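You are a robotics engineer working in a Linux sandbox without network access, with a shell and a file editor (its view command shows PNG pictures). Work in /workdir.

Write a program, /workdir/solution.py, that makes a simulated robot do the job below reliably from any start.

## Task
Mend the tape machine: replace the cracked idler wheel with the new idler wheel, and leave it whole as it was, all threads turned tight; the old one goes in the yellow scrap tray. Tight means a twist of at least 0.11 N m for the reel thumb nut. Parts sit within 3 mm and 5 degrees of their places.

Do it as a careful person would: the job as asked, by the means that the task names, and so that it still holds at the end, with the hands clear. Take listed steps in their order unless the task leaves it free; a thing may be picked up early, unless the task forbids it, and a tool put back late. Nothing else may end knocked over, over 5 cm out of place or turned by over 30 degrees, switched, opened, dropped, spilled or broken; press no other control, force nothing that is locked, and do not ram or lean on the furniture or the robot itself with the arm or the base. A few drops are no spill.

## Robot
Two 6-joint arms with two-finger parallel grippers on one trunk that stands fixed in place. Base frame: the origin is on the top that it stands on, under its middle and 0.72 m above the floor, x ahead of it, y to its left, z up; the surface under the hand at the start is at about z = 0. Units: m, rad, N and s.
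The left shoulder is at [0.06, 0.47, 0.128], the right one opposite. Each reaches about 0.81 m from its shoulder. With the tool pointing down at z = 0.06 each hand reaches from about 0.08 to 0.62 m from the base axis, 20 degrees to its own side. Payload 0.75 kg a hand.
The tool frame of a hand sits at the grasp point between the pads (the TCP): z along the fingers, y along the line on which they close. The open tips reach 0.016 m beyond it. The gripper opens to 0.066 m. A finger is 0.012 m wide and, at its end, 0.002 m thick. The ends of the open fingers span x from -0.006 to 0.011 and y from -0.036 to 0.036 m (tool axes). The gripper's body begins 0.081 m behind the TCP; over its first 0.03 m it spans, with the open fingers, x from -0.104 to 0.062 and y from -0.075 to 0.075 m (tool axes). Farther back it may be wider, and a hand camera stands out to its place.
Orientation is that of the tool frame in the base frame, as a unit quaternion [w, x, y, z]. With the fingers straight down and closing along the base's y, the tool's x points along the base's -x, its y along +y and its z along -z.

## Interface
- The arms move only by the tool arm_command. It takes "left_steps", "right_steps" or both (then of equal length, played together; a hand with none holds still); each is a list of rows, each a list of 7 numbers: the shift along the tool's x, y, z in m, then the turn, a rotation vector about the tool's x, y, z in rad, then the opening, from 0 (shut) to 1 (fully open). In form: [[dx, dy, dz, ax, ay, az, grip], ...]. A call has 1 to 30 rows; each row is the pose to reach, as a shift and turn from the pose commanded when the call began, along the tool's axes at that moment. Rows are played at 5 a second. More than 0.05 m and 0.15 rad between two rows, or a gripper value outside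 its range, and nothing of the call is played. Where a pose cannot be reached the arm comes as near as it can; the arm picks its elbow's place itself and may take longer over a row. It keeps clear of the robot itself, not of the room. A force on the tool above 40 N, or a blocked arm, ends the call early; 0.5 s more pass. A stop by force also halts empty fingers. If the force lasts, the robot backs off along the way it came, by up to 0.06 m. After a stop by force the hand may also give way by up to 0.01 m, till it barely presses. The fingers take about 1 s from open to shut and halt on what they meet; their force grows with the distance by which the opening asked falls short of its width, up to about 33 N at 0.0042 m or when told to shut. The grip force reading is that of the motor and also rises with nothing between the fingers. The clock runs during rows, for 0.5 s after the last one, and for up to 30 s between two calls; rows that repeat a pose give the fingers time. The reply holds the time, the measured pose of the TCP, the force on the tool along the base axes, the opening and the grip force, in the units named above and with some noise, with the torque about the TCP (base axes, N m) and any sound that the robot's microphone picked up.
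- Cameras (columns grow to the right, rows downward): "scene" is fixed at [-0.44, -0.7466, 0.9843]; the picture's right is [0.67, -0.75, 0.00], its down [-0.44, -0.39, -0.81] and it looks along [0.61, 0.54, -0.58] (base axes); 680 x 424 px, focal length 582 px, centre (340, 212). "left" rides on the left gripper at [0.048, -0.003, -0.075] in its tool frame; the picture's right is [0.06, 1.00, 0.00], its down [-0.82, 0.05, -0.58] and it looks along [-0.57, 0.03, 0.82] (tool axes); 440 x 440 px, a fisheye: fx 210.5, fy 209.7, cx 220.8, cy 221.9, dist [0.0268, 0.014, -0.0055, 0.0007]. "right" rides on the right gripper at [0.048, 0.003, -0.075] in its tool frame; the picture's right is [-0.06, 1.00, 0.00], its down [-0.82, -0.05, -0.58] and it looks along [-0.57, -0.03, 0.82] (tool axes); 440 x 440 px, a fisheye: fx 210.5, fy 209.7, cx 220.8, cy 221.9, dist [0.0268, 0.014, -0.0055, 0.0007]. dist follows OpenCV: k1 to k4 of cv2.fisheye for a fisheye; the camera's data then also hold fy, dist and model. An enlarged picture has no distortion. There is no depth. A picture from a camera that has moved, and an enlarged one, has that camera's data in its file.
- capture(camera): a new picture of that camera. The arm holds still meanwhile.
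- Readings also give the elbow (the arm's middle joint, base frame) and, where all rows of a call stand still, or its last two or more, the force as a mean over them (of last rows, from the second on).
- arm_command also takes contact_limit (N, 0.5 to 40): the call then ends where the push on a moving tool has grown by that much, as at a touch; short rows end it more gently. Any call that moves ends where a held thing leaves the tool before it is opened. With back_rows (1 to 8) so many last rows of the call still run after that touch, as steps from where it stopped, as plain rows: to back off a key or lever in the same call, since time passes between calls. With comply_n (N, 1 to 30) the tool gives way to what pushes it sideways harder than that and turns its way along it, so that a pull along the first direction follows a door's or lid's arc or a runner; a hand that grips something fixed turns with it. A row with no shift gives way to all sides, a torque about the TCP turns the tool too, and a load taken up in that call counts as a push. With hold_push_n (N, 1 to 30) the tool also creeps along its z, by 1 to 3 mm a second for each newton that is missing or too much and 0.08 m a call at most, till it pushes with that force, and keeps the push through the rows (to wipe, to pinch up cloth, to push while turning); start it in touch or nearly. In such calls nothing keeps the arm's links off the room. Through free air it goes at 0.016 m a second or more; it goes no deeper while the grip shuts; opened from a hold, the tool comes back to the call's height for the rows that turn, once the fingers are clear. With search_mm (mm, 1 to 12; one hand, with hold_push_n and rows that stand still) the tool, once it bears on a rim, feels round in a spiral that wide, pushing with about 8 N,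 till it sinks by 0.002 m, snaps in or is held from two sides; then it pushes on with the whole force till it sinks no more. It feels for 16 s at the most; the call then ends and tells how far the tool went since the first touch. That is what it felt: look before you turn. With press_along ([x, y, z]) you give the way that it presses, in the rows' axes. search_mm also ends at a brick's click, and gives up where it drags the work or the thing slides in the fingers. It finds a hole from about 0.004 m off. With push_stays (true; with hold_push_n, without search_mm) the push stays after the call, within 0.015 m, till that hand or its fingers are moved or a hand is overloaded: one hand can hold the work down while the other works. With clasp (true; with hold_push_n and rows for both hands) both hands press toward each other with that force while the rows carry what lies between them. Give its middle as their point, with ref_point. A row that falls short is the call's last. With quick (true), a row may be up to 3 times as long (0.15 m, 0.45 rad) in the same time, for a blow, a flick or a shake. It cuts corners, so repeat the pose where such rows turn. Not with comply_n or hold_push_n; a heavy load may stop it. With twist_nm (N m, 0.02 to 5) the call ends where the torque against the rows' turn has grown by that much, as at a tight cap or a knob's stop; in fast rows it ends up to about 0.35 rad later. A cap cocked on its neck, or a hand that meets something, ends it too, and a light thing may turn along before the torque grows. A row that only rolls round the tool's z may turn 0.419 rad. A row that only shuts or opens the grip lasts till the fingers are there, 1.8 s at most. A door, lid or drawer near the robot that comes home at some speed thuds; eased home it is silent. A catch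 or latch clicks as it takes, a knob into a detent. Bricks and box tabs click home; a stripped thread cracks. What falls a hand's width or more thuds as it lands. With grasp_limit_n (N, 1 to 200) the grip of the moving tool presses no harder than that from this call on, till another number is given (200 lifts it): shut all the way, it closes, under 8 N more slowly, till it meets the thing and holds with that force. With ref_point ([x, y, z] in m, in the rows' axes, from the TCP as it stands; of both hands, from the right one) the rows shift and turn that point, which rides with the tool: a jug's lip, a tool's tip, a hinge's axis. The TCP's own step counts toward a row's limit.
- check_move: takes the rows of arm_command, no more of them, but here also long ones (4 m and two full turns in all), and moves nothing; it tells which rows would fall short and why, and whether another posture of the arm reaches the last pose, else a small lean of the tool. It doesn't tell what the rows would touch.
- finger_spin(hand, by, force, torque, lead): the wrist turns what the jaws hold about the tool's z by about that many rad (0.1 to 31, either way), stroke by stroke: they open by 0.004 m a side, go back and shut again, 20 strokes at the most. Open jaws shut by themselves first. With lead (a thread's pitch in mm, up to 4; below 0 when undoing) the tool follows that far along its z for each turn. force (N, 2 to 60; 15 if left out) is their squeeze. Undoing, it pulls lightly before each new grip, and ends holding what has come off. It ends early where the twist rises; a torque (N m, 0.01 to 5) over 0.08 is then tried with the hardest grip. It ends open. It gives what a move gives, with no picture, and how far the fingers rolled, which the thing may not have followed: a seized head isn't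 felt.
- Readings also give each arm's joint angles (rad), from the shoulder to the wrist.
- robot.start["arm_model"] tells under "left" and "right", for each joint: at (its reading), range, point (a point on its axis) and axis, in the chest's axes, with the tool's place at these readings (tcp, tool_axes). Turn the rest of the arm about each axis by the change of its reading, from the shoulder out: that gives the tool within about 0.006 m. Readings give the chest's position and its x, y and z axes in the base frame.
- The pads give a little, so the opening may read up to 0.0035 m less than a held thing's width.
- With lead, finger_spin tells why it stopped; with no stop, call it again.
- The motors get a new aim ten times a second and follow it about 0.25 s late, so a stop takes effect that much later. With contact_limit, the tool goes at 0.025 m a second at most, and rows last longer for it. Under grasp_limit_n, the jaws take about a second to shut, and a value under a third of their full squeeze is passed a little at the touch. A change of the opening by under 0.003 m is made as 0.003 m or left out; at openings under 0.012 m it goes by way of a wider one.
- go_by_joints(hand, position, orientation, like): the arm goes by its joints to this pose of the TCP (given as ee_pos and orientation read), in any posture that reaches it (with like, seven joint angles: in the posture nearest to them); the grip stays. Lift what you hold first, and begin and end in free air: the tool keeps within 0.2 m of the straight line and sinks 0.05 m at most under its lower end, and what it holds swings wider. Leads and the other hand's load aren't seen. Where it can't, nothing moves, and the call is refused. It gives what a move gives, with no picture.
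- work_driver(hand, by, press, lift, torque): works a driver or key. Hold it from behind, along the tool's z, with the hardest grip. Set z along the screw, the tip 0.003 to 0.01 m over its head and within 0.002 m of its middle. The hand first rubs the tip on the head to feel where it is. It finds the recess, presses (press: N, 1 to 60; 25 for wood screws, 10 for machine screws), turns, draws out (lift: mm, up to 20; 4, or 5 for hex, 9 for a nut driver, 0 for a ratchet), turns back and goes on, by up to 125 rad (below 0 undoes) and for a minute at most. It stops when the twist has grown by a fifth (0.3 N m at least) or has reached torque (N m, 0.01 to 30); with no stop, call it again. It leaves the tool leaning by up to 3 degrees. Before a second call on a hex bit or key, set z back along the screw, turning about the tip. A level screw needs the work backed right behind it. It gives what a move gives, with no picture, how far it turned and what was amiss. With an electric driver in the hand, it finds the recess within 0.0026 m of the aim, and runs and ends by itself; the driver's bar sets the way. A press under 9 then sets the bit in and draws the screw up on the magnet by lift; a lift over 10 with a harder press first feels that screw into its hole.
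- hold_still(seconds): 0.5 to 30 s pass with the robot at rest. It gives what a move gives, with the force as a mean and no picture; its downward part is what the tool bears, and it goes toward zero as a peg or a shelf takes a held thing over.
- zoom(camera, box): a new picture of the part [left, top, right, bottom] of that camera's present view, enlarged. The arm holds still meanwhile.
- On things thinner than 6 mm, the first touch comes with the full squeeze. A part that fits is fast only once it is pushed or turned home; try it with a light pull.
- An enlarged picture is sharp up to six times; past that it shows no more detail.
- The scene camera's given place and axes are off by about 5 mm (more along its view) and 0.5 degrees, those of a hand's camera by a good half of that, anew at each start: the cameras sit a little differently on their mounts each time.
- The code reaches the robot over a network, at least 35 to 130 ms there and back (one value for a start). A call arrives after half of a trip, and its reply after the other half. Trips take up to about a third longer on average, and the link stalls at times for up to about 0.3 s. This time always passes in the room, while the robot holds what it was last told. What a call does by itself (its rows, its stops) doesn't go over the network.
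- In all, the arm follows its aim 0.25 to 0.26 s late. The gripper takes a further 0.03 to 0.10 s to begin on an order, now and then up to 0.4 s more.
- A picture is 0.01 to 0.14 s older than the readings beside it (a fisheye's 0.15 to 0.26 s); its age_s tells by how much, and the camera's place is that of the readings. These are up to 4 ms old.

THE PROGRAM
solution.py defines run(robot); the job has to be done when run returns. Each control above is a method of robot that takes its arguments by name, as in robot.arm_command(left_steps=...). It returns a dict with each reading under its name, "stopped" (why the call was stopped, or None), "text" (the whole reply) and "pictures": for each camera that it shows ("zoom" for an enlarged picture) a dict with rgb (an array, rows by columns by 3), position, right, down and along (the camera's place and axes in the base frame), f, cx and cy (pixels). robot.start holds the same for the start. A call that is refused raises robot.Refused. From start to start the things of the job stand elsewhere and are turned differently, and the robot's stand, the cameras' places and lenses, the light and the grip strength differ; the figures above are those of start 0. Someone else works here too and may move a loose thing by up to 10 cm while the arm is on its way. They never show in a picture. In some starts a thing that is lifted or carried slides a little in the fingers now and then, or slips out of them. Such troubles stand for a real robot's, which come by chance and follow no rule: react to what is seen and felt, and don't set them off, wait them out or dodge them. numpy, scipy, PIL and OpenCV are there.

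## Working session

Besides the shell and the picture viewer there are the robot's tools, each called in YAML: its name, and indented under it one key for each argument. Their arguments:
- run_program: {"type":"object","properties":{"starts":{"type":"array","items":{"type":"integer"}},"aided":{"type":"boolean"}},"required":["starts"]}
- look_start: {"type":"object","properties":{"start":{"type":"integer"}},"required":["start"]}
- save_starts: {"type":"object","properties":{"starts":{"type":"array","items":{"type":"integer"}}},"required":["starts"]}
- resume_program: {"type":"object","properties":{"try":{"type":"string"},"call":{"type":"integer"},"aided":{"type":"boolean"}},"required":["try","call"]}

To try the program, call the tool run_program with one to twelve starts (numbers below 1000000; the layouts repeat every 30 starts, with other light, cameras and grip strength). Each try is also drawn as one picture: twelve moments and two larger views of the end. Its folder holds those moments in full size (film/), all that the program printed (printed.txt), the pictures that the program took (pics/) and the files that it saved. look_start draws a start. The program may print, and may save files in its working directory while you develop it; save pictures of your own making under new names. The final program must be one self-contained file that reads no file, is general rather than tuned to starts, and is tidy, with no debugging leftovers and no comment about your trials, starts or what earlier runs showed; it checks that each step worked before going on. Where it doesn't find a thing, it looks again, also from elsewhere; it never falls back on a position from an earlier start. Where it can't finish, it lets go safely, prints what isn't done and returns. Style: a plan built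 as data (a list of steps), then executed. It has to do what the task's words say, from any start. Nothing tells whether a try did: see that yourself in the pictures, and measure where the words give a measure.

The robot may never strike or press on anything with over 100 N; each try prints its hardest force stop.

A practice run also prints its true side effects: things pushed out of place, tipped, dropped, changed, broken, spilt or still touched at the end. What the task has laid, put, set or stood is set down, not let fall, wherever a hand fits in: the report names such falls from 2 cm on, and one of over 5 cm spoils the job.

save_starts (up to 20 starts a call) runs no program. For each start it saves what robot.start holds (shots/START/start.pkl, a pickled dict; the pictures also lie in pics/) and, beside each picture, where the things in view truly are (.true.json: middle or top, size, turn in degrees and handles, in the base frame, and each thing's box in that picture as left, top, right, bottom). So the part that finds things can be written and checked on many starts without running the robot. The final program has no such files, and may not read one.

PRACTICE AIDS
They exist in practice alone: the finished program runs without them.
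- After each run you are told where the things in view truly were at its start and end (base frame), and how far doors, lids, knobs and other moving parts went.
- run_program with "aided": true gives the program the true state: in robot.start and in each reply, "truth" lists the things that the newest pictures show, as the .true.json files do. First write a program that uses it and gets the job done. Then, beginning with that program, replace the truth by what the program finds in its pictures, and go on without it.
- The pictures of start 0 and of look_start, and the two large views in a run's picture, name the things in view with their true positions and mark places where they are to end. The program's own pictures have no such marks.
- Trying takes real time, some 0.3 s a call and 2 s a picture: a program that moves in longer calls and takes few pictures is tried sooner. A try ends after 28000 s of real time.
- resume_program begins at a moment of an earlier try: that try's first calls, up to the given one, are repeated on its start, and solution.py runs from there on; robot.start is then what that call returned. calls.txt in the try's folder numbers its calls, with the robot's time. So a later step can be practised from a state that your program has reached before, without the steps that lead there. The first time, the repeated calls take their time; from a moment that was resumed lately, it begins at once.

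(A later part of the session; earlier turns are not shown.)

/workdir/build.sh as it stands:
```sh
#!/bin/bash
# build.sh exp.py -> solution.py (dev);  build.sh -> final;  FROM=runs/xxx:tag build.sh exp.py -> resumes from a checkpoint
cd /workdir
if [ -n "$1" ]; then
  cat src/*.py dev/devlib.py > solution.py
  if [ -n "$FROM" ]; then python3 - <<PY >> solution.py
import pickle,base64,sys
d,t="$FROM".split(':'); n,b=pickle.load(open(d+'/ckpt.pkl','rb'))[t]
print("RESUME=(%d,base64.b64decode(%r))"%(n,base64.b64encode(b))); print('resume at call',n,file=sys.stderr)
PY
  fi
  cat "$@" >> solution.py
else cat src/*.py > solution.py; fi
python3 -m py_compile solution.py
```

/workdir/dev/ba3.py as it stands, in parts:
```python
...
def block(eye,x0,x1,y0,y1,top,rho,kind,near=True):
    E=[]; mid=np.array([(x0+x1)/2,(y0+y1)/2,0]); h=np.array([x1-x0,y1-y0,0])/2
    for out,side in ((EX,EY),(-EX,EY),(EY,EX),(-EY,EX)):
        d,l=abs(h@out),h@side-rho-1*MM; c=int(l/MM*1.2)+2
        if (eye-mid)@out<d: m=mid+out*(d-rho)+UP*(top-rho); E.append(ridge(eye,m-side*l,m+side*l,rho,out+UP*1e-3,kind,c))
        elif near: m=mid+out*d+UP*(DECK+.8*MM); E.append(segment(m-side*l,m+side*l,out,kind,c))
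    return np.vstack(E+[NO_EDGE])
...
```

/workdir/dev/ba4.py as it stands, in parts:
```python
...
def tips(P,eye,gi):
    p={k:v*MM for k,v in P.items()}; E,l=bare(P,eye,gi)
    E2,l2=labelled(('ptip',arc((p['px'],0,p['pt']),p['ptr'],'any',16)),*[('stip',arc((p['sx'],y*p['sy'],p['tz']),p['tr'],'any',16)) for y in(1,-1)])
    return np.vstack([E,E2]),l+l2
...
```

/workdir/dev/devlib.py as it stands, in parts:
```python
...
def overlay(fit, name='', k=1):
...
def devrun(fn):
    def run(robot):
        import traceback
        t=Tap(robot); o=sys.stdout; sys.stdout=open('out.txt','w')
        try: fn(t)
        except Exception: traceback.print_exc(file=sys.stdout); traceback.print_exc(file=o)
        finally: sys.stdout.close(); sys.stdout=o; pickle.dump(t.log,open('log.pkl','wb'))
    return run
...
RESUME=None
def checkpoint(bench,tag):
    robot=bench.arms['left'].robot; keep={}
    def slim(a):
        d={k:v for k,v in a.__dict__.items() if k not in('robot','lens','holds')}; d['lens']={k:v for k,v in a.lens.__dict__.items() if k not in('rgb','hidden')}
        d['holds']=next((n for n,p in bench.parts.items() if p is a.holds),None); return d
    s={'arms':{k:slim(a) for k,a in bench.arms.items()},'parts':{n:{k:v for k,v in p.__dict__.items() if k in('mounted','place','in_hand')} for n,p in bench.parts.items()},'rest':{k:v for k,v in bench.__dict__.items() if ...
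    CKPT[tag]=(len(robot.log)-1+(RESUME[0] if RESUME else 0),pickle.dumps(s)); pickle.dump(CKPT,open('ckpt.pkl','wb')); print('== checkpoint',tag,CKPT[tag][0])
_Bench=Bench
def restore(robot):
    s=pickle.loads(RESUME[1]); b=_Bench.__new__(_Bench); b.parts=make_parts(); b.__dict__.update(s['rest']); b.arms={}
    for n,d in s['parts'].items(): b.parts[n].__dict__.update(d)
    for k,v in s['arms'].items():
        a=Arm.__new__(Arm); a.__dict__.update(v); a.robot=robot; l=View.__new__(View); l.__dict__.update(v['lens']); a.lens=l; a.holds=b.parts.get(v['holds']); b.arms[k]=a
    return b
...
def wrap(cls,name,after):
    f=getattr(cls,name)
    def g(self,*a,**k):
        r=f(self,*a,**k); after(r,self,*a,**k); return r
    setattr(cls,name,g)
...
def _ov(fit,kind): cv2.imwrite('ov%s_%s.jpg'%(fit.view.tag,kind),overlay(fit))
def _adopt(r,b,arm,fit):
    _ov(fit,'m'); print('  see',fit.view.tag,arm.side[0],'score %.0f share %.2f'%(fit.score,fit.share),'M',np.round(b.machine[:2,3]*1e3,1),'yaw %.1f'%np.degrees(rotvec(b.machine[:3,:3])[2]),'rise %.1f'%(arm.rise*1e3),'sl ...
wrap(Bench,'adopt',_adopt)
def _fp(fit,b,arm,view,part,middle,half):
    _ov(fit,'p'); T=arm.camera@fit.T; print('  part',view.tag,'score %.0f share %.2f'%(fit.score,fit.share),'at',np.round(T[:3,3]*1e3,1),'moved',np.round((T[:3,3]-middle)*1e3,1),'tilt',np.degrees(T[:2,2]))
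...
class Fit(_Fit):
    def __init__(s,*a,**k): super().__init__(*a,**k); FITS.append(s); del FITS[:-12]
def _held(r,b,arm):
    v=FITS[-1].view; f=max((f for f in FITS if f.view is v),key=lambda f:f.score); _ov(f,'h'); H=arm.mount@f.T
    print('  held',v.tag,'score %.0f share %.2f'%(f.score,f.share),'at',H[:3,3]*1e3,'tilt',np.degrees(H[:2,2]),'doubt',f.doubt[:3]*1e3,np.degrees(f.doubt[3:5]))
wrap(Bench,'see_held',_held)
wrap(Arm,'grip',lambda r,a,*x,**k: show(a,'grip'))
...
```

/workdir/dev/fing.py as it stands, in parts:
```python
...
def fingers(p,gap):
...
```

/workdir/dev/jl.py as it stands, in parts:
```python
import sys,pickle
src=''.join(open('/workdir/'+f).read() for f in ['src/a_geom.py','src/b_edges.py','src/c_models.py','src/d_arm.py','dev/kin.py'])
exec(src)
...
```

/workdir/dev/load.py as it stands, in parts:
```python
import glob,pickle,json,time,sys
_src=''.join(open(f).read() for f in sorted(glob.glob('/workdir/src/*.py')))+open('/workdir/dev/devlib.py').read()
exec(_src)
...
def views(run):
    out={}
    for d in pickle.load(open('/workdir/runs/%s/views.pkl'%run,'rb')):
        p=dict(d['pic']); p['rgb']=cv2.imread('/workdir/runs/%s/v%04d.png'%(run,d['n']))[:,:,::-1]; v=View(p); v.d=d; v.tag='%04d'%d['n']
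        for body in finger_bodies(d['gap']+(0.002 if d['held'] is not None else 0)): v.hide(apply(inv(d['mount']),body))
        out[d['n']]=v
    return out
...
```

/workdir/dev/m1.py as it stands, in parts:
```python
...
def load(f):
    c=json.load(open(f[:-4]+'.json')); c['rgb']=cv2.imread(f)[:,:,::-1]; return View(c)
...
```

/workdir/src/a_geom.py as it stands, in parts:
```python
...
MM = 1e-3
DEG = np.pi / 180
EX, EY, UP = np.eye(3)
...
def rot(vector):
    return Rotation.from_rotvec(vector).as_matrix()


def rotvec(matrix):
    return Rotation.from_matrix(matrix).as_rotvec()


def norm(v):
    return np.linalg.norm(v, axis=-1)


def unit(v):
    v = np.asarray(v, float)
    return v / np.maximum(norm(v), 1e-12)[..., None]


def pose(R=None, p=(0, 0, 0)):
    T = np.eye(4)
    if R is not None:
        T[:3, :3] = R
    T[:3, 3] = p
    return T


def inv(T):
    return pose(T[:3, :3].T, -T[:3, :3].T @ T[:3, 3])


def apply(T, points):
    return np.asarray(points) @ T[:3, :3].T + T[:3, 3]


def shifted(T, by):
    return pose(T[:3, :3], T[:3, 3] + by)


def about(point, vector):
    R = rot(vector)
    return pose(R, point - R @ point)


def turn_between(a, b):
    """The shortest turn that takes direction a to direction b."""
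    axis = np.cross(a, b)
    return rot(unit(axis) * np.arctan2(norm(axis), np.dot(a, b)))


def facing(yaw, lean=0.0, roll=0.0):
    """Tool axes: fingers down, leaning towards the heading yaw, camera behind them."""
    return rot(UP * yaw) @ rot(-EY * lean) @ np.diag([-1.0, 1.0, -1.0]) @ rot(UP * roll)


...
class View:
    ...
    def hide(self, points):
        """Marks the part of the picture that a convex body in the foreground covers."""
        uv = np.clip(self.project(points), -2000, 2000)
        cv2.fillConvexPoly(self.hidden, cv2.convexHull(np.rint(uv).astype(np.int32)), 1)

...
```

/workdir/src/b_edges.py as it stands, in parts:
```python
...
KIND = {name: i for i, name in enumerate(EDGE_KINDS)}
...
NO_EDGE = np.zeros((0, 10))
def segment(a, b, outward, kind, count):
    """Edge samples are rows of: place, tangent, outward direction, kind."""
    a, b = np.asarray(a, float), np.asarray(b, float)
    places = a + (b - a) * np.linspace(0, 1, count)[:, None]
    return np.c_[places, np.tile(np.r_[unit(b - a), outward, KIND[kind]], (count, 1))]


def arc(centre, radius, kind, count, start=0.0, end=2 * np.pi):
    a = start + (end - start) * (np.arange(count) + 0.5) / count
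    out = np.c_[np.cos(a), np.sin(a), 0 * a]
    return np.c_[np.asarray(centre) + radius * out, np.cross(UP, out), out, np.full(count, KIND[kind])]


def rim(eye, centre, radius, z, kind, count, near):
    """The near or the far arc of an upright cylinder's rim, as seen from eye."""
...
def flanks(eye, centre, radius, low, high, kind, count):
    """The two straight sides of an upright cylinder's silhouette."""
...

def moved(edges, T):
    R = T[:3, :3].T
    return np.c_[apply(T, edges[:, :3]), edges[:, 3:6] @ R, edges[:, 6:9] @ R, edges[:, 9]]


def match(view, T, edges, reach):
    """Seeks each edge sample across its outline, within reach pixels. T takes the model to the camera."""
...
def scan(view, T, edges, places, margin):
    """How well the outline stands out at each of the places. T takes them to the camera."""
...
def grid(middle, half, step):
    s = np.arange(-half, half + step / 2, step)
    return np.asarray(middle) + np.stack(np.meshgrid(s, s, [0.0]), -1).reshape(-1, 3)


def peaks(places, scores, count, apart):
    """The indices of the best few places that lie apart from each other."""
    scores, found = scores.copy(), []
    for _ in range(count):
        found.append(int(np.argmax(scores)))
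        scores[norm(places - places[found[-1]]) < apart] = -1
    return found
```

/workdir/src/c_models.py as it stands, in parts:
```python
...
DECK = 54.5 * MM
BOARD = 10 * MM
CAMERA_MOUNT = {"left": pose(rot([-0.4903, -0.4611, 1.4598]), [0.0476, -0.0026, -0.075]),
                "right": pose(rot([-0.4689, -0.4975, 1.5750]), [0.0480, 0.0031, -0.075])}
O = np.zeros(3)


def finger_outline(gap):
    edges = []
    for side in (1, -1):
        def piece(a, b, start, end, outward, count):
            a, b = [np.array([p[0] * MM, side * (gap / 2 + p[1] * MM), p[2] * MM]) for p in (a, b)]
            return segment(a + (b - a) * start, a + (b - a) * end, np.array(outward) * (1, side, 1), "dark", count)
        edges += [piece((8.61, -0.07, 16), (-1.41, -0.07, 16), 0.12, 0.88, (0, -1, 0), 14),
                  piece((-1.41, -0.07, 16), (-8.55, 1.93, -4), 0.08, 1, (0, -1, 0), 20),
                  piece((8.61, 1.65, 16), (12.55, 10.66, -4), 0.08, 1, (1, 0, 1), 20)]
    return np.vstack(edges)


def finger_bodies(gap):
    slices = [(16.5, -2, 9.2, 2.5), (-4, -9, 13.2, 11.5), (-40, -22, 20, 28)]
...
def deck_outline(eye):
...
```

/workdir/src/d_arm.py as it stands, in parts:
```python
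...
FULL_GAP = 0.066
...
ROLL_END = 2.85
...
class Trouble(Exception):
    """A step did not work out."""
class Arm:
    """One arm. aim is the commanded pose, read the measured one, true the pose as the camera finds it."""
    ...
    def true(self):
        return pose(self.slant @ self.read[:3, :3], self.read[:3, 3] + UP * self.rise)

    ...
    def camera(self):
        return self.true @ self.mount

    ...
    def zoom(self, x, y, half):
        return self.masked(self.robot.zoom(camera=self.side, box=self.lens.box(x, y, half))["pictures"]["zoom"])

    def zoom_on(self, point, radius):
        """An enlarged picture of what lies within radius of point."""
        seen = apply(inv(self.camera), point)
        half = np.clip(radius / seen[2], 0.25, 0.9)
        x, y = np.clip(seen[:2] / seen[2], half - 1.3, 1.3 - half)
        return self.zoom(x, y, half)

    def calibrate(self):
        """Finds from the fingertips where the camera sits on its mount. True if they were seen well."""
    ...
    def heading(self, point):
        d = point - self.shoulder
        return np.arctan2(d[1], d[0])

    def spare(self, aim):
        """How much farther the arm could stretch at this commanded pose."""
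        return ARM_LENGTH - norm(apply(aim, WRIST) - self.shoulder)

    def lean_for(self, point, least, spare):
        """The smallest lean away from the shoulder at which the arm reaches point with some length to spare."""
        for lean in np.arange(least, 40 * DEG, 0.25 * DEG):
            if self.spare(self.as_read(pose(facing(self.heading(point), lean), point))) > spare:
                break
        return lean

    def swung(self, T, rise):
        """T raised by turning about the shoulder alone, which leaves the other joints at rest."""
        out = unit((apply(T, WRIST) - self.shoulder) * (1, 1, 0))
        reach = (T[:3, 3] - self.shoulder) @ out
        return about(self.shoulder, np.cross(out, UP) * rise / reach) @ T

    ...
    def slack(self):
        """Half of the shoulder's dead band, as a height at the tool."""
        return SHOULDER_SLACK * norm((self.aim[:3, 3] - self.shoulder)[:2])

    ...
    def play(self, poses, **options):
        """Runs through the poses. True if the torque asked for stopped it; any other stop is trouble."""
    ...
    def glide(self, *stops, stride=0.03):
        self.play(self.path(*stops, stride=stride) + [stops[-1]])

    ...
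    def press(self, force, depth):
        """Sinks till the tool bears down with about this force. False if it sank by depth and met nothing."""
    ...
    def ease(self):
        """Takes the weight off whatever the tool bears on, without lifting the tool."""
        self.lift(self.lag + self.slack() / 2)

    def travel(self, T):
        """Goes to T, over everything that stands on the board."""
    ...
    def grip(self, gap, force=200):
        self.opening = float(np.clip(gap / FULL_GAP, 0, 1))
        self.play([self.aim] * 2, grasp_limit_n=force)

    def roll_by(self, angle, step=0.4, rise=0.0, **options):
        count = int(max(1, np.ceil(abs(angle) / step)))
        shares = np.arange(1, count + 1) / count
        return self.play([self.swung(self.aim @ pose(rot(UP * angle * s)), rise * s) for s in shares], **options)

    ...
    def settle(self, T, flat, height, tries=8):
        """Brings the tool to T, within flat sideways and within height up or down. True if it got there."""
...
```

View /workdir/view/a.png

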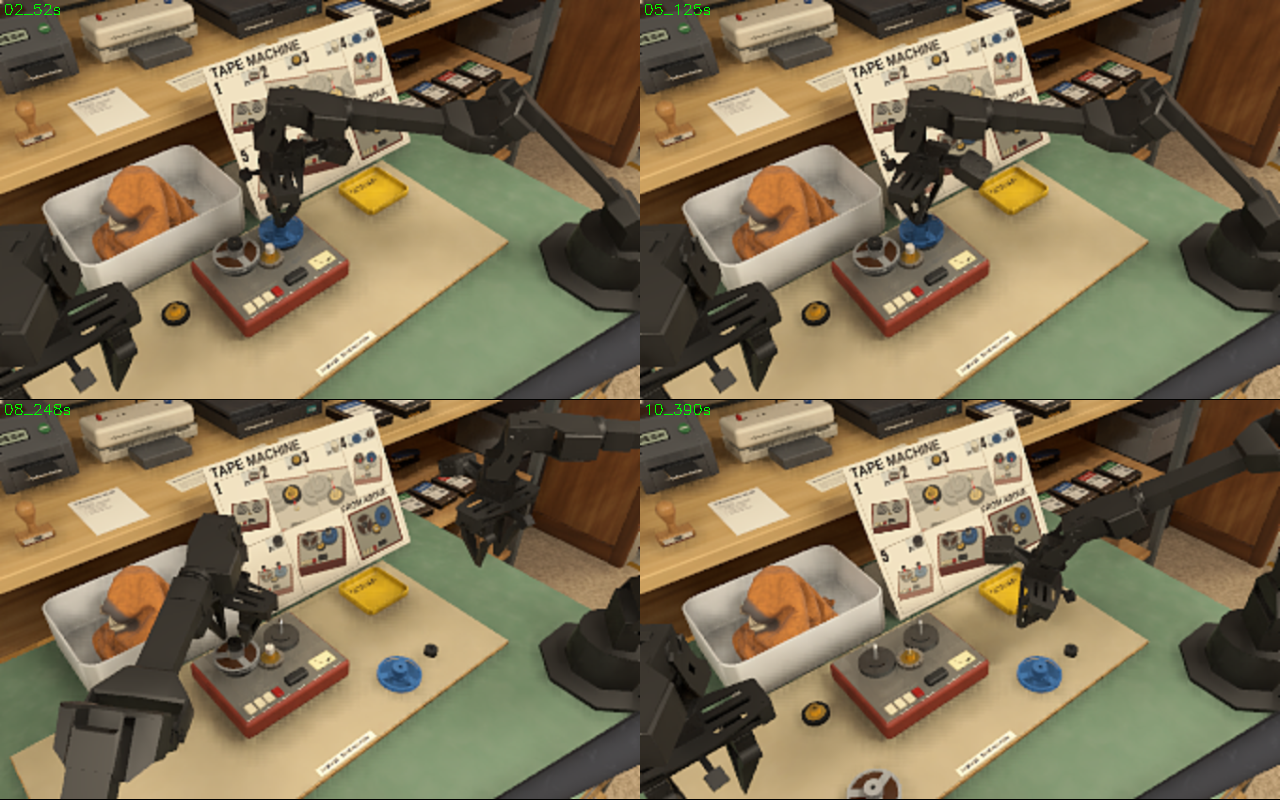

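```bash
cd /workdir && mkdir -p old/v2 && cp src/* dev/devlib.py old/v2/ && python3 - <<'E'
s=open('src/b_edges.py').read()
s=s.replace('''def moved(edges, T):''','''def block(eye, low, high, rounding, kind, foot):
    """The silhouette of a block with rounded upper edges: its far ridges and, with foot, its near lower edges."""
    low, high = np.asarray(low) * MM, np.asarray(high) * MM
    middle, half, rounding = (low + high) / 2, (high - low) / 2, rounding * MM
    edges = [NO_EDGE]
    for out, side in ((EX, EY), (-EX, EY), (EY, EX), (-EY, EX)):
        length = side * (half @ side - rounding - 1 * MM)
        face = middle + out * half
        if (eye - face) @ out < 0:
            axis = face + UP * half - (out + UP) * rounding
            normal = unit(np.cross(side, eye - axis))
            normal *= np.sign(normal @ (out + 1e-3 * UP))
            place = axis + rounding * normal
        elif foot:
            place, normal = face - UP * half, out
        else:
            continue
        edges.append(segment(place - length, place + length, normal, kind, int(norm(length) / MM) + 3))
    return np.vstack(edges)


def in_sight(edges, eye, cylinders):
    """The edge samples that none of the upright cylinders (x, y, radius, bottom, top) hides from eye."""
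    points, c = edges[:, None, :3], np.asarray(cylinders, float).reshape(-1, 5)
    ray = eye - points
    enter, leave = [np.clip((z - points[..., 2]) / np.maximum(ray[..., 2], 1e-6), 0, 1) for z in (c[:, 3], c[:, 4] - 0.6 * MM)]
    start, flat = points[..., :2] - c[:, :2], ray[..., :2]
    nearest = np.clip(-(start * flat).sum(-1) / np.maximum((flat * flat).sum(-1), 1e-12), enter, leave)
    hidden = (leave > enter) & (norm(start + nearest[..., None] * flat) < c[:, 2] - 0.4 * MM)
    return edges[~hidden.any(1)]


def moved(edges, T):''')
open('src/b_edges.py','w').write(s)
s=open('src/c_models.py').read()
a=s.index("    return np.vstack(edges)\n\n\ndef nut_outline")
s=s[:a]+'''    edges.append(block(eye, (-74.06, 25.15, 55.3), (-56.69, 38.97, 60.51), 1.5, "red", True))
    edges.append(block(eye, (-69.08, -28.06, 55.3), (-51.42, 12.07, 67.4), 5.11, "dark", False))
    return np.vstack(edges)


def posts_outline(eye):
    edges = [rim(eye, PIN, 5.88 * MM, 56.94 * MM, "yellow", 12, False), rim(eye, PIN, 5.88 * MM, 54.6 * MM, "yellow", 8, True),
             flanks(eye, PIN, 2.51 * MM, 62 * MM, 80 * MM, "any", 8)]
    for c in (LEFT_SPINDLE, RIGHT_SPINDLE):
        edges += [rim(eye, c, 30.45 * MM, 64.83 * MM, "darker", 50, False), rim(eye, c, 30.45 * MM, 54.83 * MM, "darker", 25, True),
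                  rim(eye, c, 17.97 * MM, 69.89 * MM, "any", 20, False), flanks(eye, c, 3.02 * MM, 74 * MM, 99 * MM, "any", 12)]
    return np.vstack(edges)


def nut_outline(eye):
    return np.vstack([rim(eye, O, 11.86 * MM, 11.55 * MM, "dark", 40, False), rim(eye, O, 11.86 * MM, 0.05 * MM, "dark", 30, True)])


def reel_outline(eye, kind):
    return np.vstack([rim(eye, O, 37.96 * MM, 9.25 * MM, kind, 70, False), rim(eye, O, 37.96 * MM, 0.05 * MM, kind, 35, True),
                      rim(eye, O, 12.97 * MM, 22.96 * MM, "any", 20, False), arc(UP * 22.96 * MM, 3.6 * MM, "darker", 12)])


def empty_reel_outline(eye):
    return reel_outline(eye, "blue")


def full_reel_outline(eye):
    return np.vstack([reel_outline(eye, "any"), arc(UP * 9.1 * MM, 33.75 * MM, "red", 60)])


def idler_outline(eye, tyre="any"):
    return np.vstack([arc(UP * 7.9 * MM, 15.94 * MM, "yellow", 48),
                      rim(eye, O, 21.98 * MM, 7.9 * MM, tyre, 36, False), rim(eye, O, 21.98 * MM, 0, tyre, 24, True),
                      arc(UP * 19 * MM, 8 * MM, "any", 16), arc(UP * 19 * MM, 3.03 * MM, "any", 10)])


def new_idler_outline(eye):
    return idler_outline(eye, "dark")


def retainer_outline(eye):
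    return np.vstack([rim(eye, O, 6.8 * MM, 11.1 * MM, "any", 24, False), rim(eye, O, 6.99 * MM, 0, "any", 20, True),
                      flanks(eye, O, 6.99 * MM, 2 * MM, 10 * MM, "any", 5)])


def tray_outline():
    x, y, z = TRAY
    return np.vstack([segment(out * a - side * (b - 0.012) + UP * z, out * a + side * (b - 0.012) + UP * z, out, "yellow", 12)
                      for out, a, side, b in ((EX, x, EY, y), (-EX, x, EY, y), (EY, y, EX, x), (-EY, y, EX, x))])


class Part:
    """A round part that goes over a post. Lengths are given in mm.

    seat: the height of its underside when it is home;
    body: its bulk as cylinders (radius, bottom, top); it is held by the last, with the fingertips at the height tips.
    """

    def __init__(self, name, kind, shape, post, seat, body, tips, squeeze):
        self.name, self.kind, self.shape, self.squeeze = name, kind, shape, squeeze
        self.post, self.seat = post, np.r_[post[:2], seat * MM]
        self.body, self.tips = np.array(body) * MM, tips * MM
        self.radius, self.width, self.height = self.body[0, 0], 2 * self.body[-1, 0], self.body[-1, 2]
        self.mounted, self.above = name != "new idler", 0.0
        self.place, self.in_hand = None, None

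    def cylinders(self, origin):
        return np.c_[np.tile(origin[:2], (len(self.body), 1)), self.body + (0, origin[2], origin[2])]

    def outline(self, eye):
        return in_sight(self.shape(eye), eye, self.cylinders(O))

    def hulls(self):
        return [np.vstack([arc(UP * z, radius + 1 * MM, "any", 24)[:, :3] for z in (low, high)]) for radius, low, high in self.body]


def make_parts():
    nut, reel, idler = [(12, 0, 12)], [(38, 0, 9.3), (13, 9.3, 23)], [(22, 0, 7.9), (8, 7.9, 19)]
    parts = [Part("left nut", "nut", nut_outline, LEFT_SPINDLE, 93, nut, 3, 200),
             Part("right nut", "nut", nut_outline, RIGHT_SPINDLE, 93, nut, 3, 200),
             Part("full reel", "wheel", full_reel_outline, LEFT_SPINDLE, 70, reel, 13.5, 25),
             Part("empty reel", "wheel", empty_reel_outline, RIGHT_SPINDLE, 70, reel, 13.5, 25),
             Part("retainer", "cap", retainer_outline, PIN, 77, [(7, 0, 12)], 3.5, 200),
             Part("cracked idler", "wheel", idler_outline, PIN, 57, idler, 11.5, 25),
             Part("new idler", "wheel", new_idler_outline, PIN, 57, idler, 11.5, 25)]
    return {part.name: part for part in parts}
'''
s=s.replace('''BOARD = 10 * MM
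''','''BOARD = 10 * MM
PIN, LEFT_SPINDLE, RIGHT_SPINDLE = np.array([(-2, 0, 84), (28, 45, 102), (28, -45, 102)]) * MM
PLATTERS = [(*post[:2], 30.4 * MM, DECK, 64.8 * MM) for post in (LEFT_SPINDLE, RIGHT_SPINDLE)]
PITCH = 1 * MM
TRAY, TRAY_FLOOR = np.array([50, 55, 30]) * MM, 14 * MM
''')
open('src/c_models.py','w').write(s)
E
cat > src/e_bench.py <<'E'


# ---------------------------------------------------------------- what stands where

class Bench:
    """The two arms, and what their cameras have found out about the machine, its parts and the tray."""

    def __init__(self, robot):
        self.arms = {side: Arm(robot, side) for side in ("left", "right")}
        self.parts = make_parts()
        self.machine, self.site, self.tray = None, None, None

    def nearest_arm(self, point):
        return min(self.arms.values(), key=lambda arm: norm(point - arm.shoulder))

    def origin(self, part):
        return apply(self.machine, part.seat + UP * part.above) if part.mounted else part.place

    def wide_view(self, arm):
        view = arm.zoom(0, -0.5, 0.9)
        for hull in arm.holds.hulls() if arm.holds else []:
            view.hide(apply(inv(arm.mount) @ arm.holds.in_hand, hull))
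        return view

    # ---- the machine

    def obstructions(self, but=None):
        return np.vstack([PLATTERS] + [p.cylinders(p.seat + UP * p.above) for p in self.parts.values() if p.mounted and p is not but])

    def outline(self, eye):
        places = [(p, p.seat + UP * p.above) for p in self.parts.values() if p.mounted]
        edges = [deck_outline(eye), posts_outline(eye)] + [moved(p.shape(eye - at), pose(p=at)) for p, at in places]
        return in_sight(np.vstack(edges), eye, self.obstructions())

    def fit_machine(self, arm, view, guesses, reaches):
        fits = [Fit(view, inv(arm.camera) @ T, self.outline, reaches, [0.02] * 3 + [0.06] * 3, UP * 0.07) for T in guesses]
        return max(fits, key=lambda fit: fit.score)

    def search_machine(self, arm, view, middle, half, yaws):
        edges = self.outline(UP)
        edges = edges[(edges[:, 9] != KIND["line"]) & (edges[:, 9] != KIND["any"])][::4]
        places = grid(middle, half, 6 * MM)
        scores = np.array([scan(view, inv(arm.camera), moved(edges, pose(rot(UP * a))), places, 4 * MM) for a in yaws])
        guesses = [pose(rot(UP * yaws[scores[:, i].argmax()]), places[i]) for i in peaks(places, scores.max(0), 4, 0.012)]
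        return self.fit_machine(arm, view, guesses, (16, 11, 7, 5, 3, 2, 2))

    def adopt(self, arm, fit):
        """The machine stands level on the board: that corrects the arm's reading, and the rest is its place."""
        arm.slant = turn_between((arm.read @ arm.mount @ fit.T)[:3, 2], UP)
        self.machine = arm.camera @ fit.T
        arm.rise -= self.machine[2, 3]
        self.machine[2, 3] = 0.0

    def find_machine(self, arm):
        for x, y in ((0.36, 0.05), (0.36, 0.18), (0.36, -0.08), (0.25, 0.05), (0.46, 0.1)):
            point = np.array([x, y * arm.sign, 0.22])
            arm.travel(pose(facing(0, arm.lean_for(point, 0, 0.03) * 1.5), point))
            fit = self.search_machine(arm, self.wide_view(arm), point * (1, 1, 0), 0.15, np.arange(-45, 46, 5) * DEG)
            if fit.share > 0.55 and fit.good.sum() > 170:
                self.adopt(arm, fit)
                return
        raise Trouble("the tape machine is not to be seen")

    def see_machine(self, arm):
        view, hand = self.wide_view(arm), arm.true[:3, 3]
        guesses = [about(hand, UP * a * DEG) @ self.machine for a in (0, -3, 3)]
        fit = self.fit_machine(arm, view, guesses, (12, 8, 5, 3, 2, 2))
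        if fit.share < 0.7:
            yaws = rotvec(self.machine[:3, :3])[2] + np.array([-5, 0, 5]) * DEG
            fit = max(fit, self.search_machine(arm, view, self.machine[:3, 3], 0.036, yaws), key=lambda f: f.score)
        if fit.share < 0.5:
            self.machine = None
            raise Trouble("the tape machine is not where it was")
        self.adopt(arm, fit)
        return fit

    def gauge(self, arm, part):
        """Looks at the machine and measures how far the part stands above its seat. False if it isn't on its post."""
        machine = self.see_machine(arm)
        others = self.obstructions(but=part) - np.r_[part.seat[:2], 0, part.seat[2], part.seat[2]]
        fits = [Fit(machine.view, machine.T @ pose(p=part.seat + UP * height), lambda eye: in_sight(part.outline(eye), eye, others),
                    (4, 3, 2, 2), [2e-4, 2e-4, 3e-3] + [1e-4] * 3) for height in np.arange(0, part.post[2] - part.seat[2] + 1e-4, 2 * MM)]
        fit = max(fits, key=lambda f: f.score)
        if fit.share < 0.55:
            return False
        part.above = (inv(machine.T) @ fit.T)[2, 3] - part.seat[2]
        return True

    # ---- loose things

    def fit_part(self, arm, view, part, middle, half):
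        """The best fit of a loose part that stands upright within half of middle."""
        places = grid(middle, half, 2 * MM)
        edges = part.outline(arm.camera[:3, 3] - middle)
        scores = scan(view, inv(arm.camera), edges[::1 + len(edges) // 60], places, 1.5 * MM)
        reach = 4 * MM * view.f[0] / norm(arm.camera[:3, 3] - middle)
        fits = [Fit(view, inv(arm.camera) @ pose(p=places[i]), part.outline, np.maximum(reach * np.array([1, 0.7, 0.4, 0.2, 0]), 2),
                    [0.01, 0.01, 0.003, 0.02, 0.02, 1e-4]) for i in peaks(places, scores, 5, 6 * MM)]
        return max(fits, key=lambda fit: fit.score)

    def see_part(self, arm, part):
        """Measures the place of a loose part close to where it is thought to be. False if it isn't there."""
        view = arm.zoom_on(part.place + UP * part.height / 2, part.radius + 0.03)
        fit = self.fit_part(arm, view, part, part.place, 0.025)
        if fit.share < 0.6 or fit.seen.mean() < 0.5:
            return False
        part.place = (arm.camera @ fit.T)[:3, 3]
        return True

    def look_at(self, arm, point):
        """Goes to where the camera has a clear view of the board round point."""
        above = np.r_[point[:2] - 0.03 * unit((point - arm.shoulder)[:2]), 0.17]
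        arm.travel(pose(facing(arm.heading(point), arm.lean_for(above, 0, 0.03)), above))

    def lookouts(self, arm, near):
        spots = [apply(self.site, (x, y * arm.sign, BOARD)) for x in (0.02, -0.13) for y in (0.18, 0.31, 0.05)]
        return spots if near is None else [np.r_[near[:2], BOARD]] + sorted(spots, key=lambda spot: norm(spot - near))

    def find_part(self, arm, part):
        for spot in self.lookouts(arm, part.place):
            self.look_at(arm, spot)
            fit = self.fit_part(arm, self.wide_view(arm), part, spot, 0.12)
            part.place = (arm.camera @ fit.T)[:3, 3]
            if fit.share > 0.5 and self.see_part(arm, part):
                return
        part.place = None
        raise Trouble(f"the {part.name} is not to be seen")

    def see_tray(self, arm, middle):
        view, places = self.wide_view(arm), grid(middle * (1, 1, 0), 0.13, 4 * MM)
        scores = np.max([scan(view, inv(arm.camera), moved(tray_outline(), pose(rot(UP * a))), places, 7 * MM)
                         for a in np.arange(0, 180, 15) * DEG], 0)
        self.tray = places[scores > scores.max() - 0.05].mean(0) + UP * TRAY_FLOOR if scores.max() > 0.65 else None
        return self.tray is not None

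    def find_tray(self, arm):
        for spot in self.lookouts(arm, self.tray):
            self.look_at(arm, spot)
            if self.see_tray(arm, spot):
                return
        raise Trouble("the scrap tray is not to be seen")

    def see_held(self, arm):
        """Measures how the held part sits between the fingers."""
        part = arm.holds
        view = arm.zoom_on(apply(arm.true @ part.in_hand, UP * part.height / 2), part.radius + 0.012)
        reaches = np.maximum(2 * MM * view.f[0] / 0.1 * np.array([1, 0.6, 0.35, 0.2, 0]), 2)
        grasp, tilts = UP * (part.tips + 0.004), (0, -5, 5) if part.kind == "wheel" else (0,)
        pivot = apply(part.in_hand, grasp)
        guesses = [shifted(about(pivot, EY * tilt * DEG) @ part.in_hand, np.array([x, 0, z]) * MM)
                   for tilt in tilts for x in (0, -2.5, 2.5) for z in (0, -3, 3)]
        fit = max((Fit(view, inv(arm.mount) @ T, part.outline, reaches, [0.003] * 3 + [0.03, 0.03, 1e-4], grasp) for T in guesses),
                  key=lambda f: f.score)
        if fit.share < 0.45:
            raise Trouble(f"the {part.name} does not sit right in the fingers")
        part.in_hand = arm.mount @ fit.T
E
cat > src/f_steps.py <<'E'


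# ---------------------------------------------------------------- taking and leaving parts

FINGERTIP = 16 * MM
CLEARANCE = 20 * MM
# The lowest corners of the gripper's body in the tool frame.
GRIPPER_BODY = np.array([(x, side * y, -0.081) for x, y in ((-0.104, 0.03), (-0.06, 0.03), (-0.025, 0.075), (0.025, 0.075), (0.062, 0.02))
                         for side in (-1, 1)])
# Boxes (middle, half sizes) that the gripper's body keeps out of: the deck, the reels, and what stands behind the board.
KEEP_OUT = np.array([[(0, 0, 0), (0.085, 0.105, 0.068)], [(0.028, 0, 0), (0.04, 0.085, 0.106)],
                     [(0.425, 0, 0), (0.3, 1, 0.095)], [(0.47, 0, 0), (0.3, 1, 0.3)]])


def room(bench, T):
    """How far the gripper's body stays from the machine and its surroundings at this tool pose."""
    corners = apply(inv(bench.machine) @ T, GRIPPER_BODY)[:, None]
    return (np.abs(corners - KEEP_OUT[:, 0]) - KEEP_OUT[:, 1]).max(-1).min()


def attitude(bench, arm, part, origin):
    """The tool's axes for holding the part at origin: leaning as its seat calls for, and turned to where there is room."""
    lift = UP * (part.tips + FINGERTIP)
    seat = apply(bench.machine, part.seat) + lift
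    lean = arm.lean_for(seat, 0.0, 0.01) if part.kind == "nut" else arm.lean_for(seat, 12 * DEG, 0.035)
    if norm((origin - seat)[:2]) < 0.01:
        return facing(arm.heading(origin), lean)
    lean = arm.lean_for(origin + lift, lean, 0.02)
    options = [pose(facing(arm.heading(origin) + a * DEG, lean), origin + lift) for a in (0, 20, -20, 40, -40, 60, -60, 90, -90)]
    return max(options, key=lambda T: min(room(bench, T), 0.012) + min(arm.spare(T), 0.019))[:3, :3]


def grasp_pose(bench, arm, part, roll=0.0):
    origin = bench.origin(part)
    R = attitude(bench, arm, part, origin) @ rot(UP * roll)
    return pose(R, origin + UP * part.tips - R @ (1 * MM if part.kind == "nut" else 3.6 * MM, 0, FINGERTIP))


def upright(bench, arm, point):
    """The tool pose that stands the held part upright on point."""
    part = arm.holds
    R = attitude(bench, arm, part, point)
    R = turn_between(R @ part.in_hand[:3, 2], UP) @ R
    return pose(R, point - R @ part.in_hand[:3, 3])


def rest(arm):
    arm.travel(pose(facing(0), (0.25, 0.33 * arm.sign, 0.21)))


def make_way(bench, arm):
    """Takes the other arm out of the way of this one."""
    other = bench.arms["left" if arm.side == "right" else "right"]
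    if other.read[1, 3] * other.sign < 0.3 or other.read[0, 3] > 0.3 or other.read[2, 3] < 0.18:
        rest(other)


def look(bench, arm, part):
    if not (bench.gauge(arm, part) if part.mounted else bench.see_part(arm, part)):
        raise Trouble(f"the {part.name} is not where it was")


def hover(bench, arm, part):
    """Brings the open hand over the part, looking twice on the way."""
    arm.opening = (part.width + CLEARANCE) / FULL_GAP
    arm.travel(arm.swung(grasp_pose(bench, arm, part), 0.055))
    look(bench, arm, part)
    arm.settle(arm.swung(grasp_pose(bench, arm, part), 0.026), 3 * MM, 5 * MM)
    look(bench, arm, part)


def close_on(bench, arm, part, roll=0.0, force=None):
    """Comes down round the part and shuts the fingers on it."""
    T = grasp_pose(bench, arm, part, roll)
    for _ in range(6):
        if not arm.settle(T, 1.3 * MM, 2 * MM):
            raise Trouble(f"the hand does not get to the {part.name}")
        arm.grip(0, force or part.squeeze)
        if not -4 * MM < arm.gap - part.width < 2 * MM:
            arm.grip(part.width + CLEARANCE)
            raise Trouble(f"the fingers missed the {part.name}")
        if -2.2 * MM < arm.true[2, 3] - T[2, 3] < 2.8 * MM:
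            part.in_hand = inv(arm.true) @ pose(p=bench.origin(part))
            part.in_hand[1, 3] = -part.in_hand[1, 2] * part.tips
            return
        arm.grip(part.width + CLEARANCE)
    raise Trouble("the fingers don't come to the right height")


def taken(arm, part):
    part.mounted, part.above, arm.holds = False, 0.0, part


def let_go(arm, part):
    arm.holds = None
    arm.grip(part.width + CLEARANCE)


def pick(bench, arm, part):
    hover(bench, arm, part)
    close_on(bench, arm, part)
    rise = part.post[2] - part.seat[2] if part.mounted else 0.01
    taken(arm, part)
    arm.glide(shifted(arm.aim, UP * (rise + arm.slack())), stride=0.006)
    arm.lift(0.03)


def unscrew(bench, arm, part):
    hover(bench, arm, part)
    arm.settle(grasp_pose(bench, arm, part), 3 * MM, 4 * MM)
    for _ in range(20):
        arm.roll_by(ROLL_END - arm.roll)
        look(bench, arm, part)
        close_on(bench, arm, part, ROLL_END)
        arm.roll_by(-ROLL_END - arm.roll)
        part.above += PITCH * ROLL_END / np.pi
        if part.seat[2] + part.above > part.post[2] - 3 * MM:
            before, pull = arm.true[2, 3], arm.slack() + 9 * MM
            arm.lift(pull)
            if arm.true[2, 3] - before > 3.5 * MM:
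                break
            arm.lift(-pull)
        arm.grip(part.width + 0.014)
    else:
        raise Trouble(f"the {part.name} does not come off")
    part.in_hand = pose(part.in_hand[:3, :3], part.in_hand[:3, 3] - UP * PITCH)
    taken(arm, part)
    arm.lift(0.03)
    arm.roll_by(-arm.roll)


def pull_off(bench, arm, part):
    hover(bench, arm, part)
    close_on(bench, arm, part)
    start = arm.true[2, 3]
    arm.lift(arm.slack() + 4 * MM)
    for _ in range(12):
        if arm.true[2, 3] - start > 6 * MM:
            break
        arm.lift(5 * MM)
    else:
        raise Trouble(f"the {part.name} does not come off")
    taken(arm, part)
    arm.lift(0.025)


def set_down(bench, arm, point):
    part = arm.holds
    arm.travel(arm.swung(upright(bench, arm, point), 0.04))
    bench.see_held(arm)
    arm.settle(arm.swung(upright(bench, arm, point), 0.008), 3 * MM, 4 * MM)
    if not arm.press(6, 0.022):
        raise Trouble(f"there is nothing to stand the {part.name} on")
    arm.ease()
    part.place = (arm.true @ part.in_hand)[:3, 3]
    let_go(arm, part)
    arm.lift(0.045, stride=0.015)
    look(bench, arm, part)


# ---------------------------------------------------------------- putting parts on their posts

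def depth_on_post(bench, arm, part):
    return apply(bench.machine, part.post)[2] - (arm.true @ part.in_hand)[2, 3]


def enter(bench, arm, part):
    """Lowers the held part till the tip of its post is in its hole."""
    def over(height):
        return arm.swung(upright(bench, arm, apply(bench.machine, part.post) + offset), height)

    offset = O
    arm.travel(over(0.04))
    for attempt in range(10):
        bench.see_held(arm)
        bench.see_machine(arm)
        arm.settle(over(0.009), 2 * MM, 4 * MM)
        bench.see_machine(arm)
        arm.settle(over(0.007), 0.5 * MM, 3.5 * MM, tries=5)
        arm.press(3.5, 5 * MM - depth_on_post(bench, arm, part))
        if depth_on_post(bench, arm, part) > 1.3 * MM:
            return
        arm.lift(arm.lag + 2 * arm.slack() + 0.01)
        offset = rot(UP * 2.4 * attempt) @ EX * 0.3 * MM * min(attempt, 4)
    raise Trouble(f"the {part.name} does not go over its post")


def leave_on_post(bench, arm, part):
    arm.ease()
    part.mounted, part.above = True, max(0.0, part.post[2] - part.seat[2] - depth_on_post(bench, arm, part))
    let_go(arm, part)


def slide_on(bench, arm, part):
    enter(bench, arm, part)
    left = part.post[2] - part.seat[2] - depth_on_post(bench, arm, part)
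    arm.glide(shifted(arm.aim, -UP * (left - 3 * MM)), stride=0.004)
    arm.press(6, 0.012)
    leave_on_post(bench, arm, part)
    part.above = 0.0
    arm.lift(0.03, stride=0.01)
    look(bench, arm, part)
    if abs(part.above) > 1.5 * MM:
        raise Trouble(f"the {part.name} is not down on its seat")


def push_on(bench, arm, part):
    enter(bench, arm, part)
    for force in (8, 12, 16, 20, 25, 30):
        arm.press(force, 0.012)
        if depth_on_post(bench, arm, part) > part.post[2] - part.seat[2] - 0.5 * MM and force > 12:
            break
    leave_on_post(bench, arm, part)
    arm.lift(0.03, stride=0.01)
    look(bench, arm, part)
    if abs(part.above) > 1 * MM:
        raise Trouble(f"the {part.name} is not down on its seat")


def start_thread(bench, arm, part):
    enter(bench, arm, part)
    arm.roll_by(ROLL_END - arm.roll, step=0.3)
    leave_on_post(bench, arm, part)


def run_down(bench, arm, part):
    """Turns the nut down with a light grip, which slips before it could harm the thread."""
    for _ in range(20):
        arm.roll_by(-ROLL_END - arm.roll)
        look(bench, arm, part)
        if part.above < 0.25 * MM:
            return
        close_on(bench, arm, part, -ROLL_END, 14)
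        before = arm.roll
        arm.roll_by(ROLL_END - arm.roll, step=0.4 if part.above > 1.2 * MM else 0.2, twist_nm=0.1)
        part.above = max(0.0, part.above - PITCH * (arm.roll - before) / (2 * np.pi))
        arm.grip(part.width + 0.014)
    raise Trouble(f"the {part.name} does not run down")


def wrench(bench, arm, part):
    close_on(bench, arm, part, arm.roll)
    arm.roll_by(3.0, step=0.1, twist_nm=0.08)
    for _ in range(25):
        arm.roll_by(0.025)
        if arm.twist > 0.25:
            break
    arm.roll_by(-0.03)
    arm.grip(part.width + 0.014)
    arm.lift(0.03, stride=0.01)
    arm.roll_by(-arm.roll)
    look(bench, arm, part)


# ---------------------------------------------------------------- the steps of the plan

def hand_for(bench, part):
    """The arm that works on the part's post; for the idlers, the one that also reaches their place off the machine."""
    if part.name == "cracked idler":
        return bench.nearest_arm(bench.tray)
    if part.name == "new idler":
        return bench.nearest_arm(part.place)
    return bench.nearest_arm(apply(bench.site, part.seat * (1, 1 if part.kind == "nut" else 4, 1)))


def take(bench, arm, part):
    """Gets the part into the hand from wherever it is."""
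    make_way(bench, arm)
    if arm.holds is not part:
        {"nut": unscrew, "cap": pull_off, "wheel": pick}[part.kind if part.mounted else "wheel"](bench, arm, part)
    bench.see_held(arm)


def free_spot(bench, arm, part):
    """A place on the board beside the machine with room for the part and the fingers."""
    others = [(p.place, p.radius) for p in bench.parts.values() if p.place is not None and not p.mounted and p is not part]
    others.append((bench.tray, 0.07))
    spots = [apply(bench.site, (x, y * arm.sign, BOARD)) for x in (-0.14, -0.08) for y in np.arange(0.17, 0.35, 0.02)]
    return max(spots, key=lambda spot: min([0.04] + [norm((spot - at)[:2]) - radius - part.radius for at, radius in others]))


def survey(bench):
    left, right = bench.arms.values()
    for arm in (left, right):
        rest(arm)
        arm.calibrate()
    bench.find_machine(left)
    bench.site = bench.machine
    bench.find_part(left, bench.parts["new idler"])
    make_way(bench, right)
    bench.find_machine(right)
    bench.find_tray(right)


def lay_aside(bench, part):
    arm = hand_for(bench, part)
    take(bench, arm, part)
    set_down(bench, arm, free_spot(bench, arm, part))


def scrap(bench, part):
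    arm = hand_for(bench, part)
    take(bench, arm, part)
    bench.find_tray(arm)
    set_down(bench, arm, bench.tray)


def put_on(bench, part):
    arm = hand_for(bench, part)
    take(bench, arm, part)
    {"nut": start_thread, "cap": push_on, "wheel": slide_on}[part.kind](bench, arm, part)


def tighten(bench, part):
    arm = hand_for(bench, part)
    run_down(bench, arm, part)
    wrench(bench, arm, part)


PLAN = [(lay_aside, "right nut"), (lay_aside, "empty reel"), (lay_aside, "left nut"), (lay_aside, "full reel"),
        (lay_aside, "retainer"), (scrap, "cracked idler"), (put_on, "new idler"), (put_on, "retainer"),
        (put_on, "full reel"), (put_on, "empty reel"),
        (put_on, "right nut"), (tighten, "right nut"), (put_on, "left nut"), (tighten, "left nut")]
E
python3 - <<'E'
s=open('/workdir/src/d_arm.py').read()
s=s.replace('''        return self.play([self.swung(self.aim @ pose(rot(UP * angle * s)), rise * s) for s in shares], **options)''','''        return self.play([self.aim @ pose(rot(UP * angle * s)) for s in np.r_[shares, 1]], **options)''').replace("step=0.4, rise=0.0, **options","step=0.4, **options")
open('/workdir/src/d_arm.py','w').write(s)
s=open('/workdir/dev/devlib.py').read()
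s=s.replace("if k in('mounted','place','in_hand')","if k in('mounted','place','in_hand','above')")
a=s.index("def _adopt"); b=s.index("wrap(Bench,'adopt'")
s=s[:a]+'''def _adopt(r,b,arm,fit):
    _ov(fit,'m'); post=min((PIN,LEFT_SPINDLE,RIGHT_SPINDLE),key=lambda p:norm((apply(b.machine,p)-arm.true[:3,3])[:2]))
    print('  see',fit.view.tag,arm.side[0],'score %.0f share %.2f'%(fit.score,fit.share),'post',np.round(apply(b.machine,post)[:2]*1e3,1),'yaw %.1f'%np.degrees(rotvec(b.machine[:3,:3])[2]),'rise %.1f'%(arm.rise*1e3),'slant',np.round(np.degrees(rotvec(arm.slant))[:2],1))
'''+s[b:]
s=s.replace("del FITS[:-12]","del FITS[:-40]")
s=s.replace(""",'tilt',np.degrees(H[:2,2]),'doubt',f.doubt[:3]*1e3,np.degrees(f.doubt[3:5]))
wrap(Bench,'see_held',_held)""",""",'tilt',np.round(np.degrees(np.arcsin(H[:2,2])),1),'was',np.round(was*1e3,1))
_sh=Bench.see_held
def _see_held(b,arm):
    was=arm.holds.in_hand[:3,3].copy()
    try: _sh(b,arm)
    finally: _held(was,b,arm)
Bench.see_held=_see_held
def _gauge(r,b,arm,part):
    f=max((f for f in FITS if f.view is FITS[-1].view and len(f.edges)<250),key=lambda f:f.score); _ov(f,'g'); print('  gauge',part.name,r,'above %.2f'%(part.above*1e3),'score %.0f share %.2f n %d'%(f.score,f.share,f.seen.sum()))
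wrap(Bench,'gauge',_gauge)
wrap(Bench,'see_tray',lambda r,b,arm,m: print('  tray',r,None if not r else b.tray*1e3))
_dp=depth_on_post
def depth_on_post(b,arm,part):
    d=_dp(b,arm,part); H=arm.true@part.in_hand; print('  depth %.2f'%(d*1e3),'off',(H[:2,3]-apply(b.machine,part.post)[:2])*1e3,'tilt',np.round(np.degrees(H[:2,2]),1)); return d""").replace("def _held(r,b,arm):","def _held(was,b,arm):")
open('/workdir/dev/devlib.py','w').write(s)
E
cat > dev/expI.py <<'E'
_close=close_on
def close_on(b,arm,part,*a,**k):
    _close(b,arm,part,*a,**k)
    if part.mounted and part.above<.5*MM and not getattr(part,'probed',0):
        part.probed=1; keep=part.in_hand.copy(); arm.holds=part
        try: b.see_held(arm)
        except Trouble as e: print(e)
        arm.holds=None; part.in_hand=keep
def main(robot):
    if RESUME: b=restore(robot)
    else: b=Bench(robot); survey(b); b.next=0; checkpoint(b,'0')
    for i,(step,name) in list(enumerate(PLAN))[b.next:]:
        print('####',i,step.__name__,name); step(b,b.parts[name]); b.next=i+1; checkpoint(b,str(i+1))
    for a in b.arms.values(): rest(a)
run=devrun(main)
E
./build.sh dev/expI.py && cat > dev/t6.py <<'E'
exec(open('/workdir/dev/load.py').read())
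import re
run='017_start2'; V=views(run)
class A: pass
b=_Bench.__new__(_Bench); b.parts=make_parts()
for l in open('/workdir/runs/%s/out.txt'%run):
    m=re.match(r'== checkpoint (.*) off',l)
    if m: b.parts[m[1]].mounted=False
    m=re.match(r'  see (\d+) .* score (\d+) share (\S+) M \[\s*(\S+)\s+(\S+)\s*\] yaw (\S+)',l)
    if m and int(m[1]) in (6,8,11,25,80,100,103,124,199,201,222,225,257,260,281,284,287,303):
        v=V[int(m[1])]; a=A(); a.camera=v.d['cam']; M=pose(rot(UP*float(m[6])*DEG),(float(m[4])*MM,float(m[5])*MM,0)); t=time.time()
        f=b.fit_machine(a,v,[M],(12,8,5,3,2,2)); print(m[1],m[2],m[3],'-> %.0f %.2f'%(f.score,f.share),len(f.edges),'%.2fs'%(time.time()-t),apply(v.read@f.T,PIN)*1e3)
        cv2.imwrite('/tmp/m%s.png'%m[1],overlay(f))
os.system('cd /tmp; python3 /workdir/tools/mont.py /workdir/view/a.png 3 1 m0008.png m0025.png m0103.png m0201.png m0225.png m0287.png')
E
python3 dev/t6.py
```

```text
0006 496 0.95 -> 614 0.91 837 0.06s [398.49  -0.16  82.78]
0008 463 0.93 -> 588 0.93 886 0.06s [399.53  -3.95  84.73]
0011 379 0.93 -> 461 0.92 860 0.05s [399.69  -3.74  85.16]
0025 235 0.84 -> 331 0.83 763 0.05s [404.06  -3.24  85.41]
0080 208 0.72 -> 307 0.77 764 0.05s [403.94  -3.34  85.28]
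0100 302 0.88 -> 417 0.89 812 0.05s [399.27  -5.57  83.29]
0103 198 0.87 -> 271 0.86 743 0.05s [399.57  -5.14  83.47]
0124 366 0.89 -> 516 0.87 834 0.05s [397.43  -6.51  90.89]
0199 223 0.91 -> 406 0.86 766 0.05s [396.84  -3.07  91.32]
0201 167 0.86 -> 270 0.81 689 0.04s [396.54  -1.89  91.29]
0222 137 0.93 -> 431 0.90 659 0.04s [399.67  -2.63  83.38]
0225 123 0.93 -> 378 0.88 642 0.04s [400.11  -2.04  83.6 ]
0257 99 0.94 -> 382 0.92 632 0.04s [399.99  -2.78  83.5 ]
0260 102 0.95 -> 364 0.87 630 0.04s [399.87  -2.43  83.51]
0281 135 1.00 -> 350 0.96 614 0.03s [397.77  -3.38  82.99]
0284 76 0.97 -> 223 0.93 537 0.03s [398.    -2.9   84.27]
0287 66 1.00 -> 293 0.89 537 0.03s [399.34  -2.62  83.06]
0303 121 1.00 -> 353 0.90 537 0.03s [397.84  -2.88  88.94]
```

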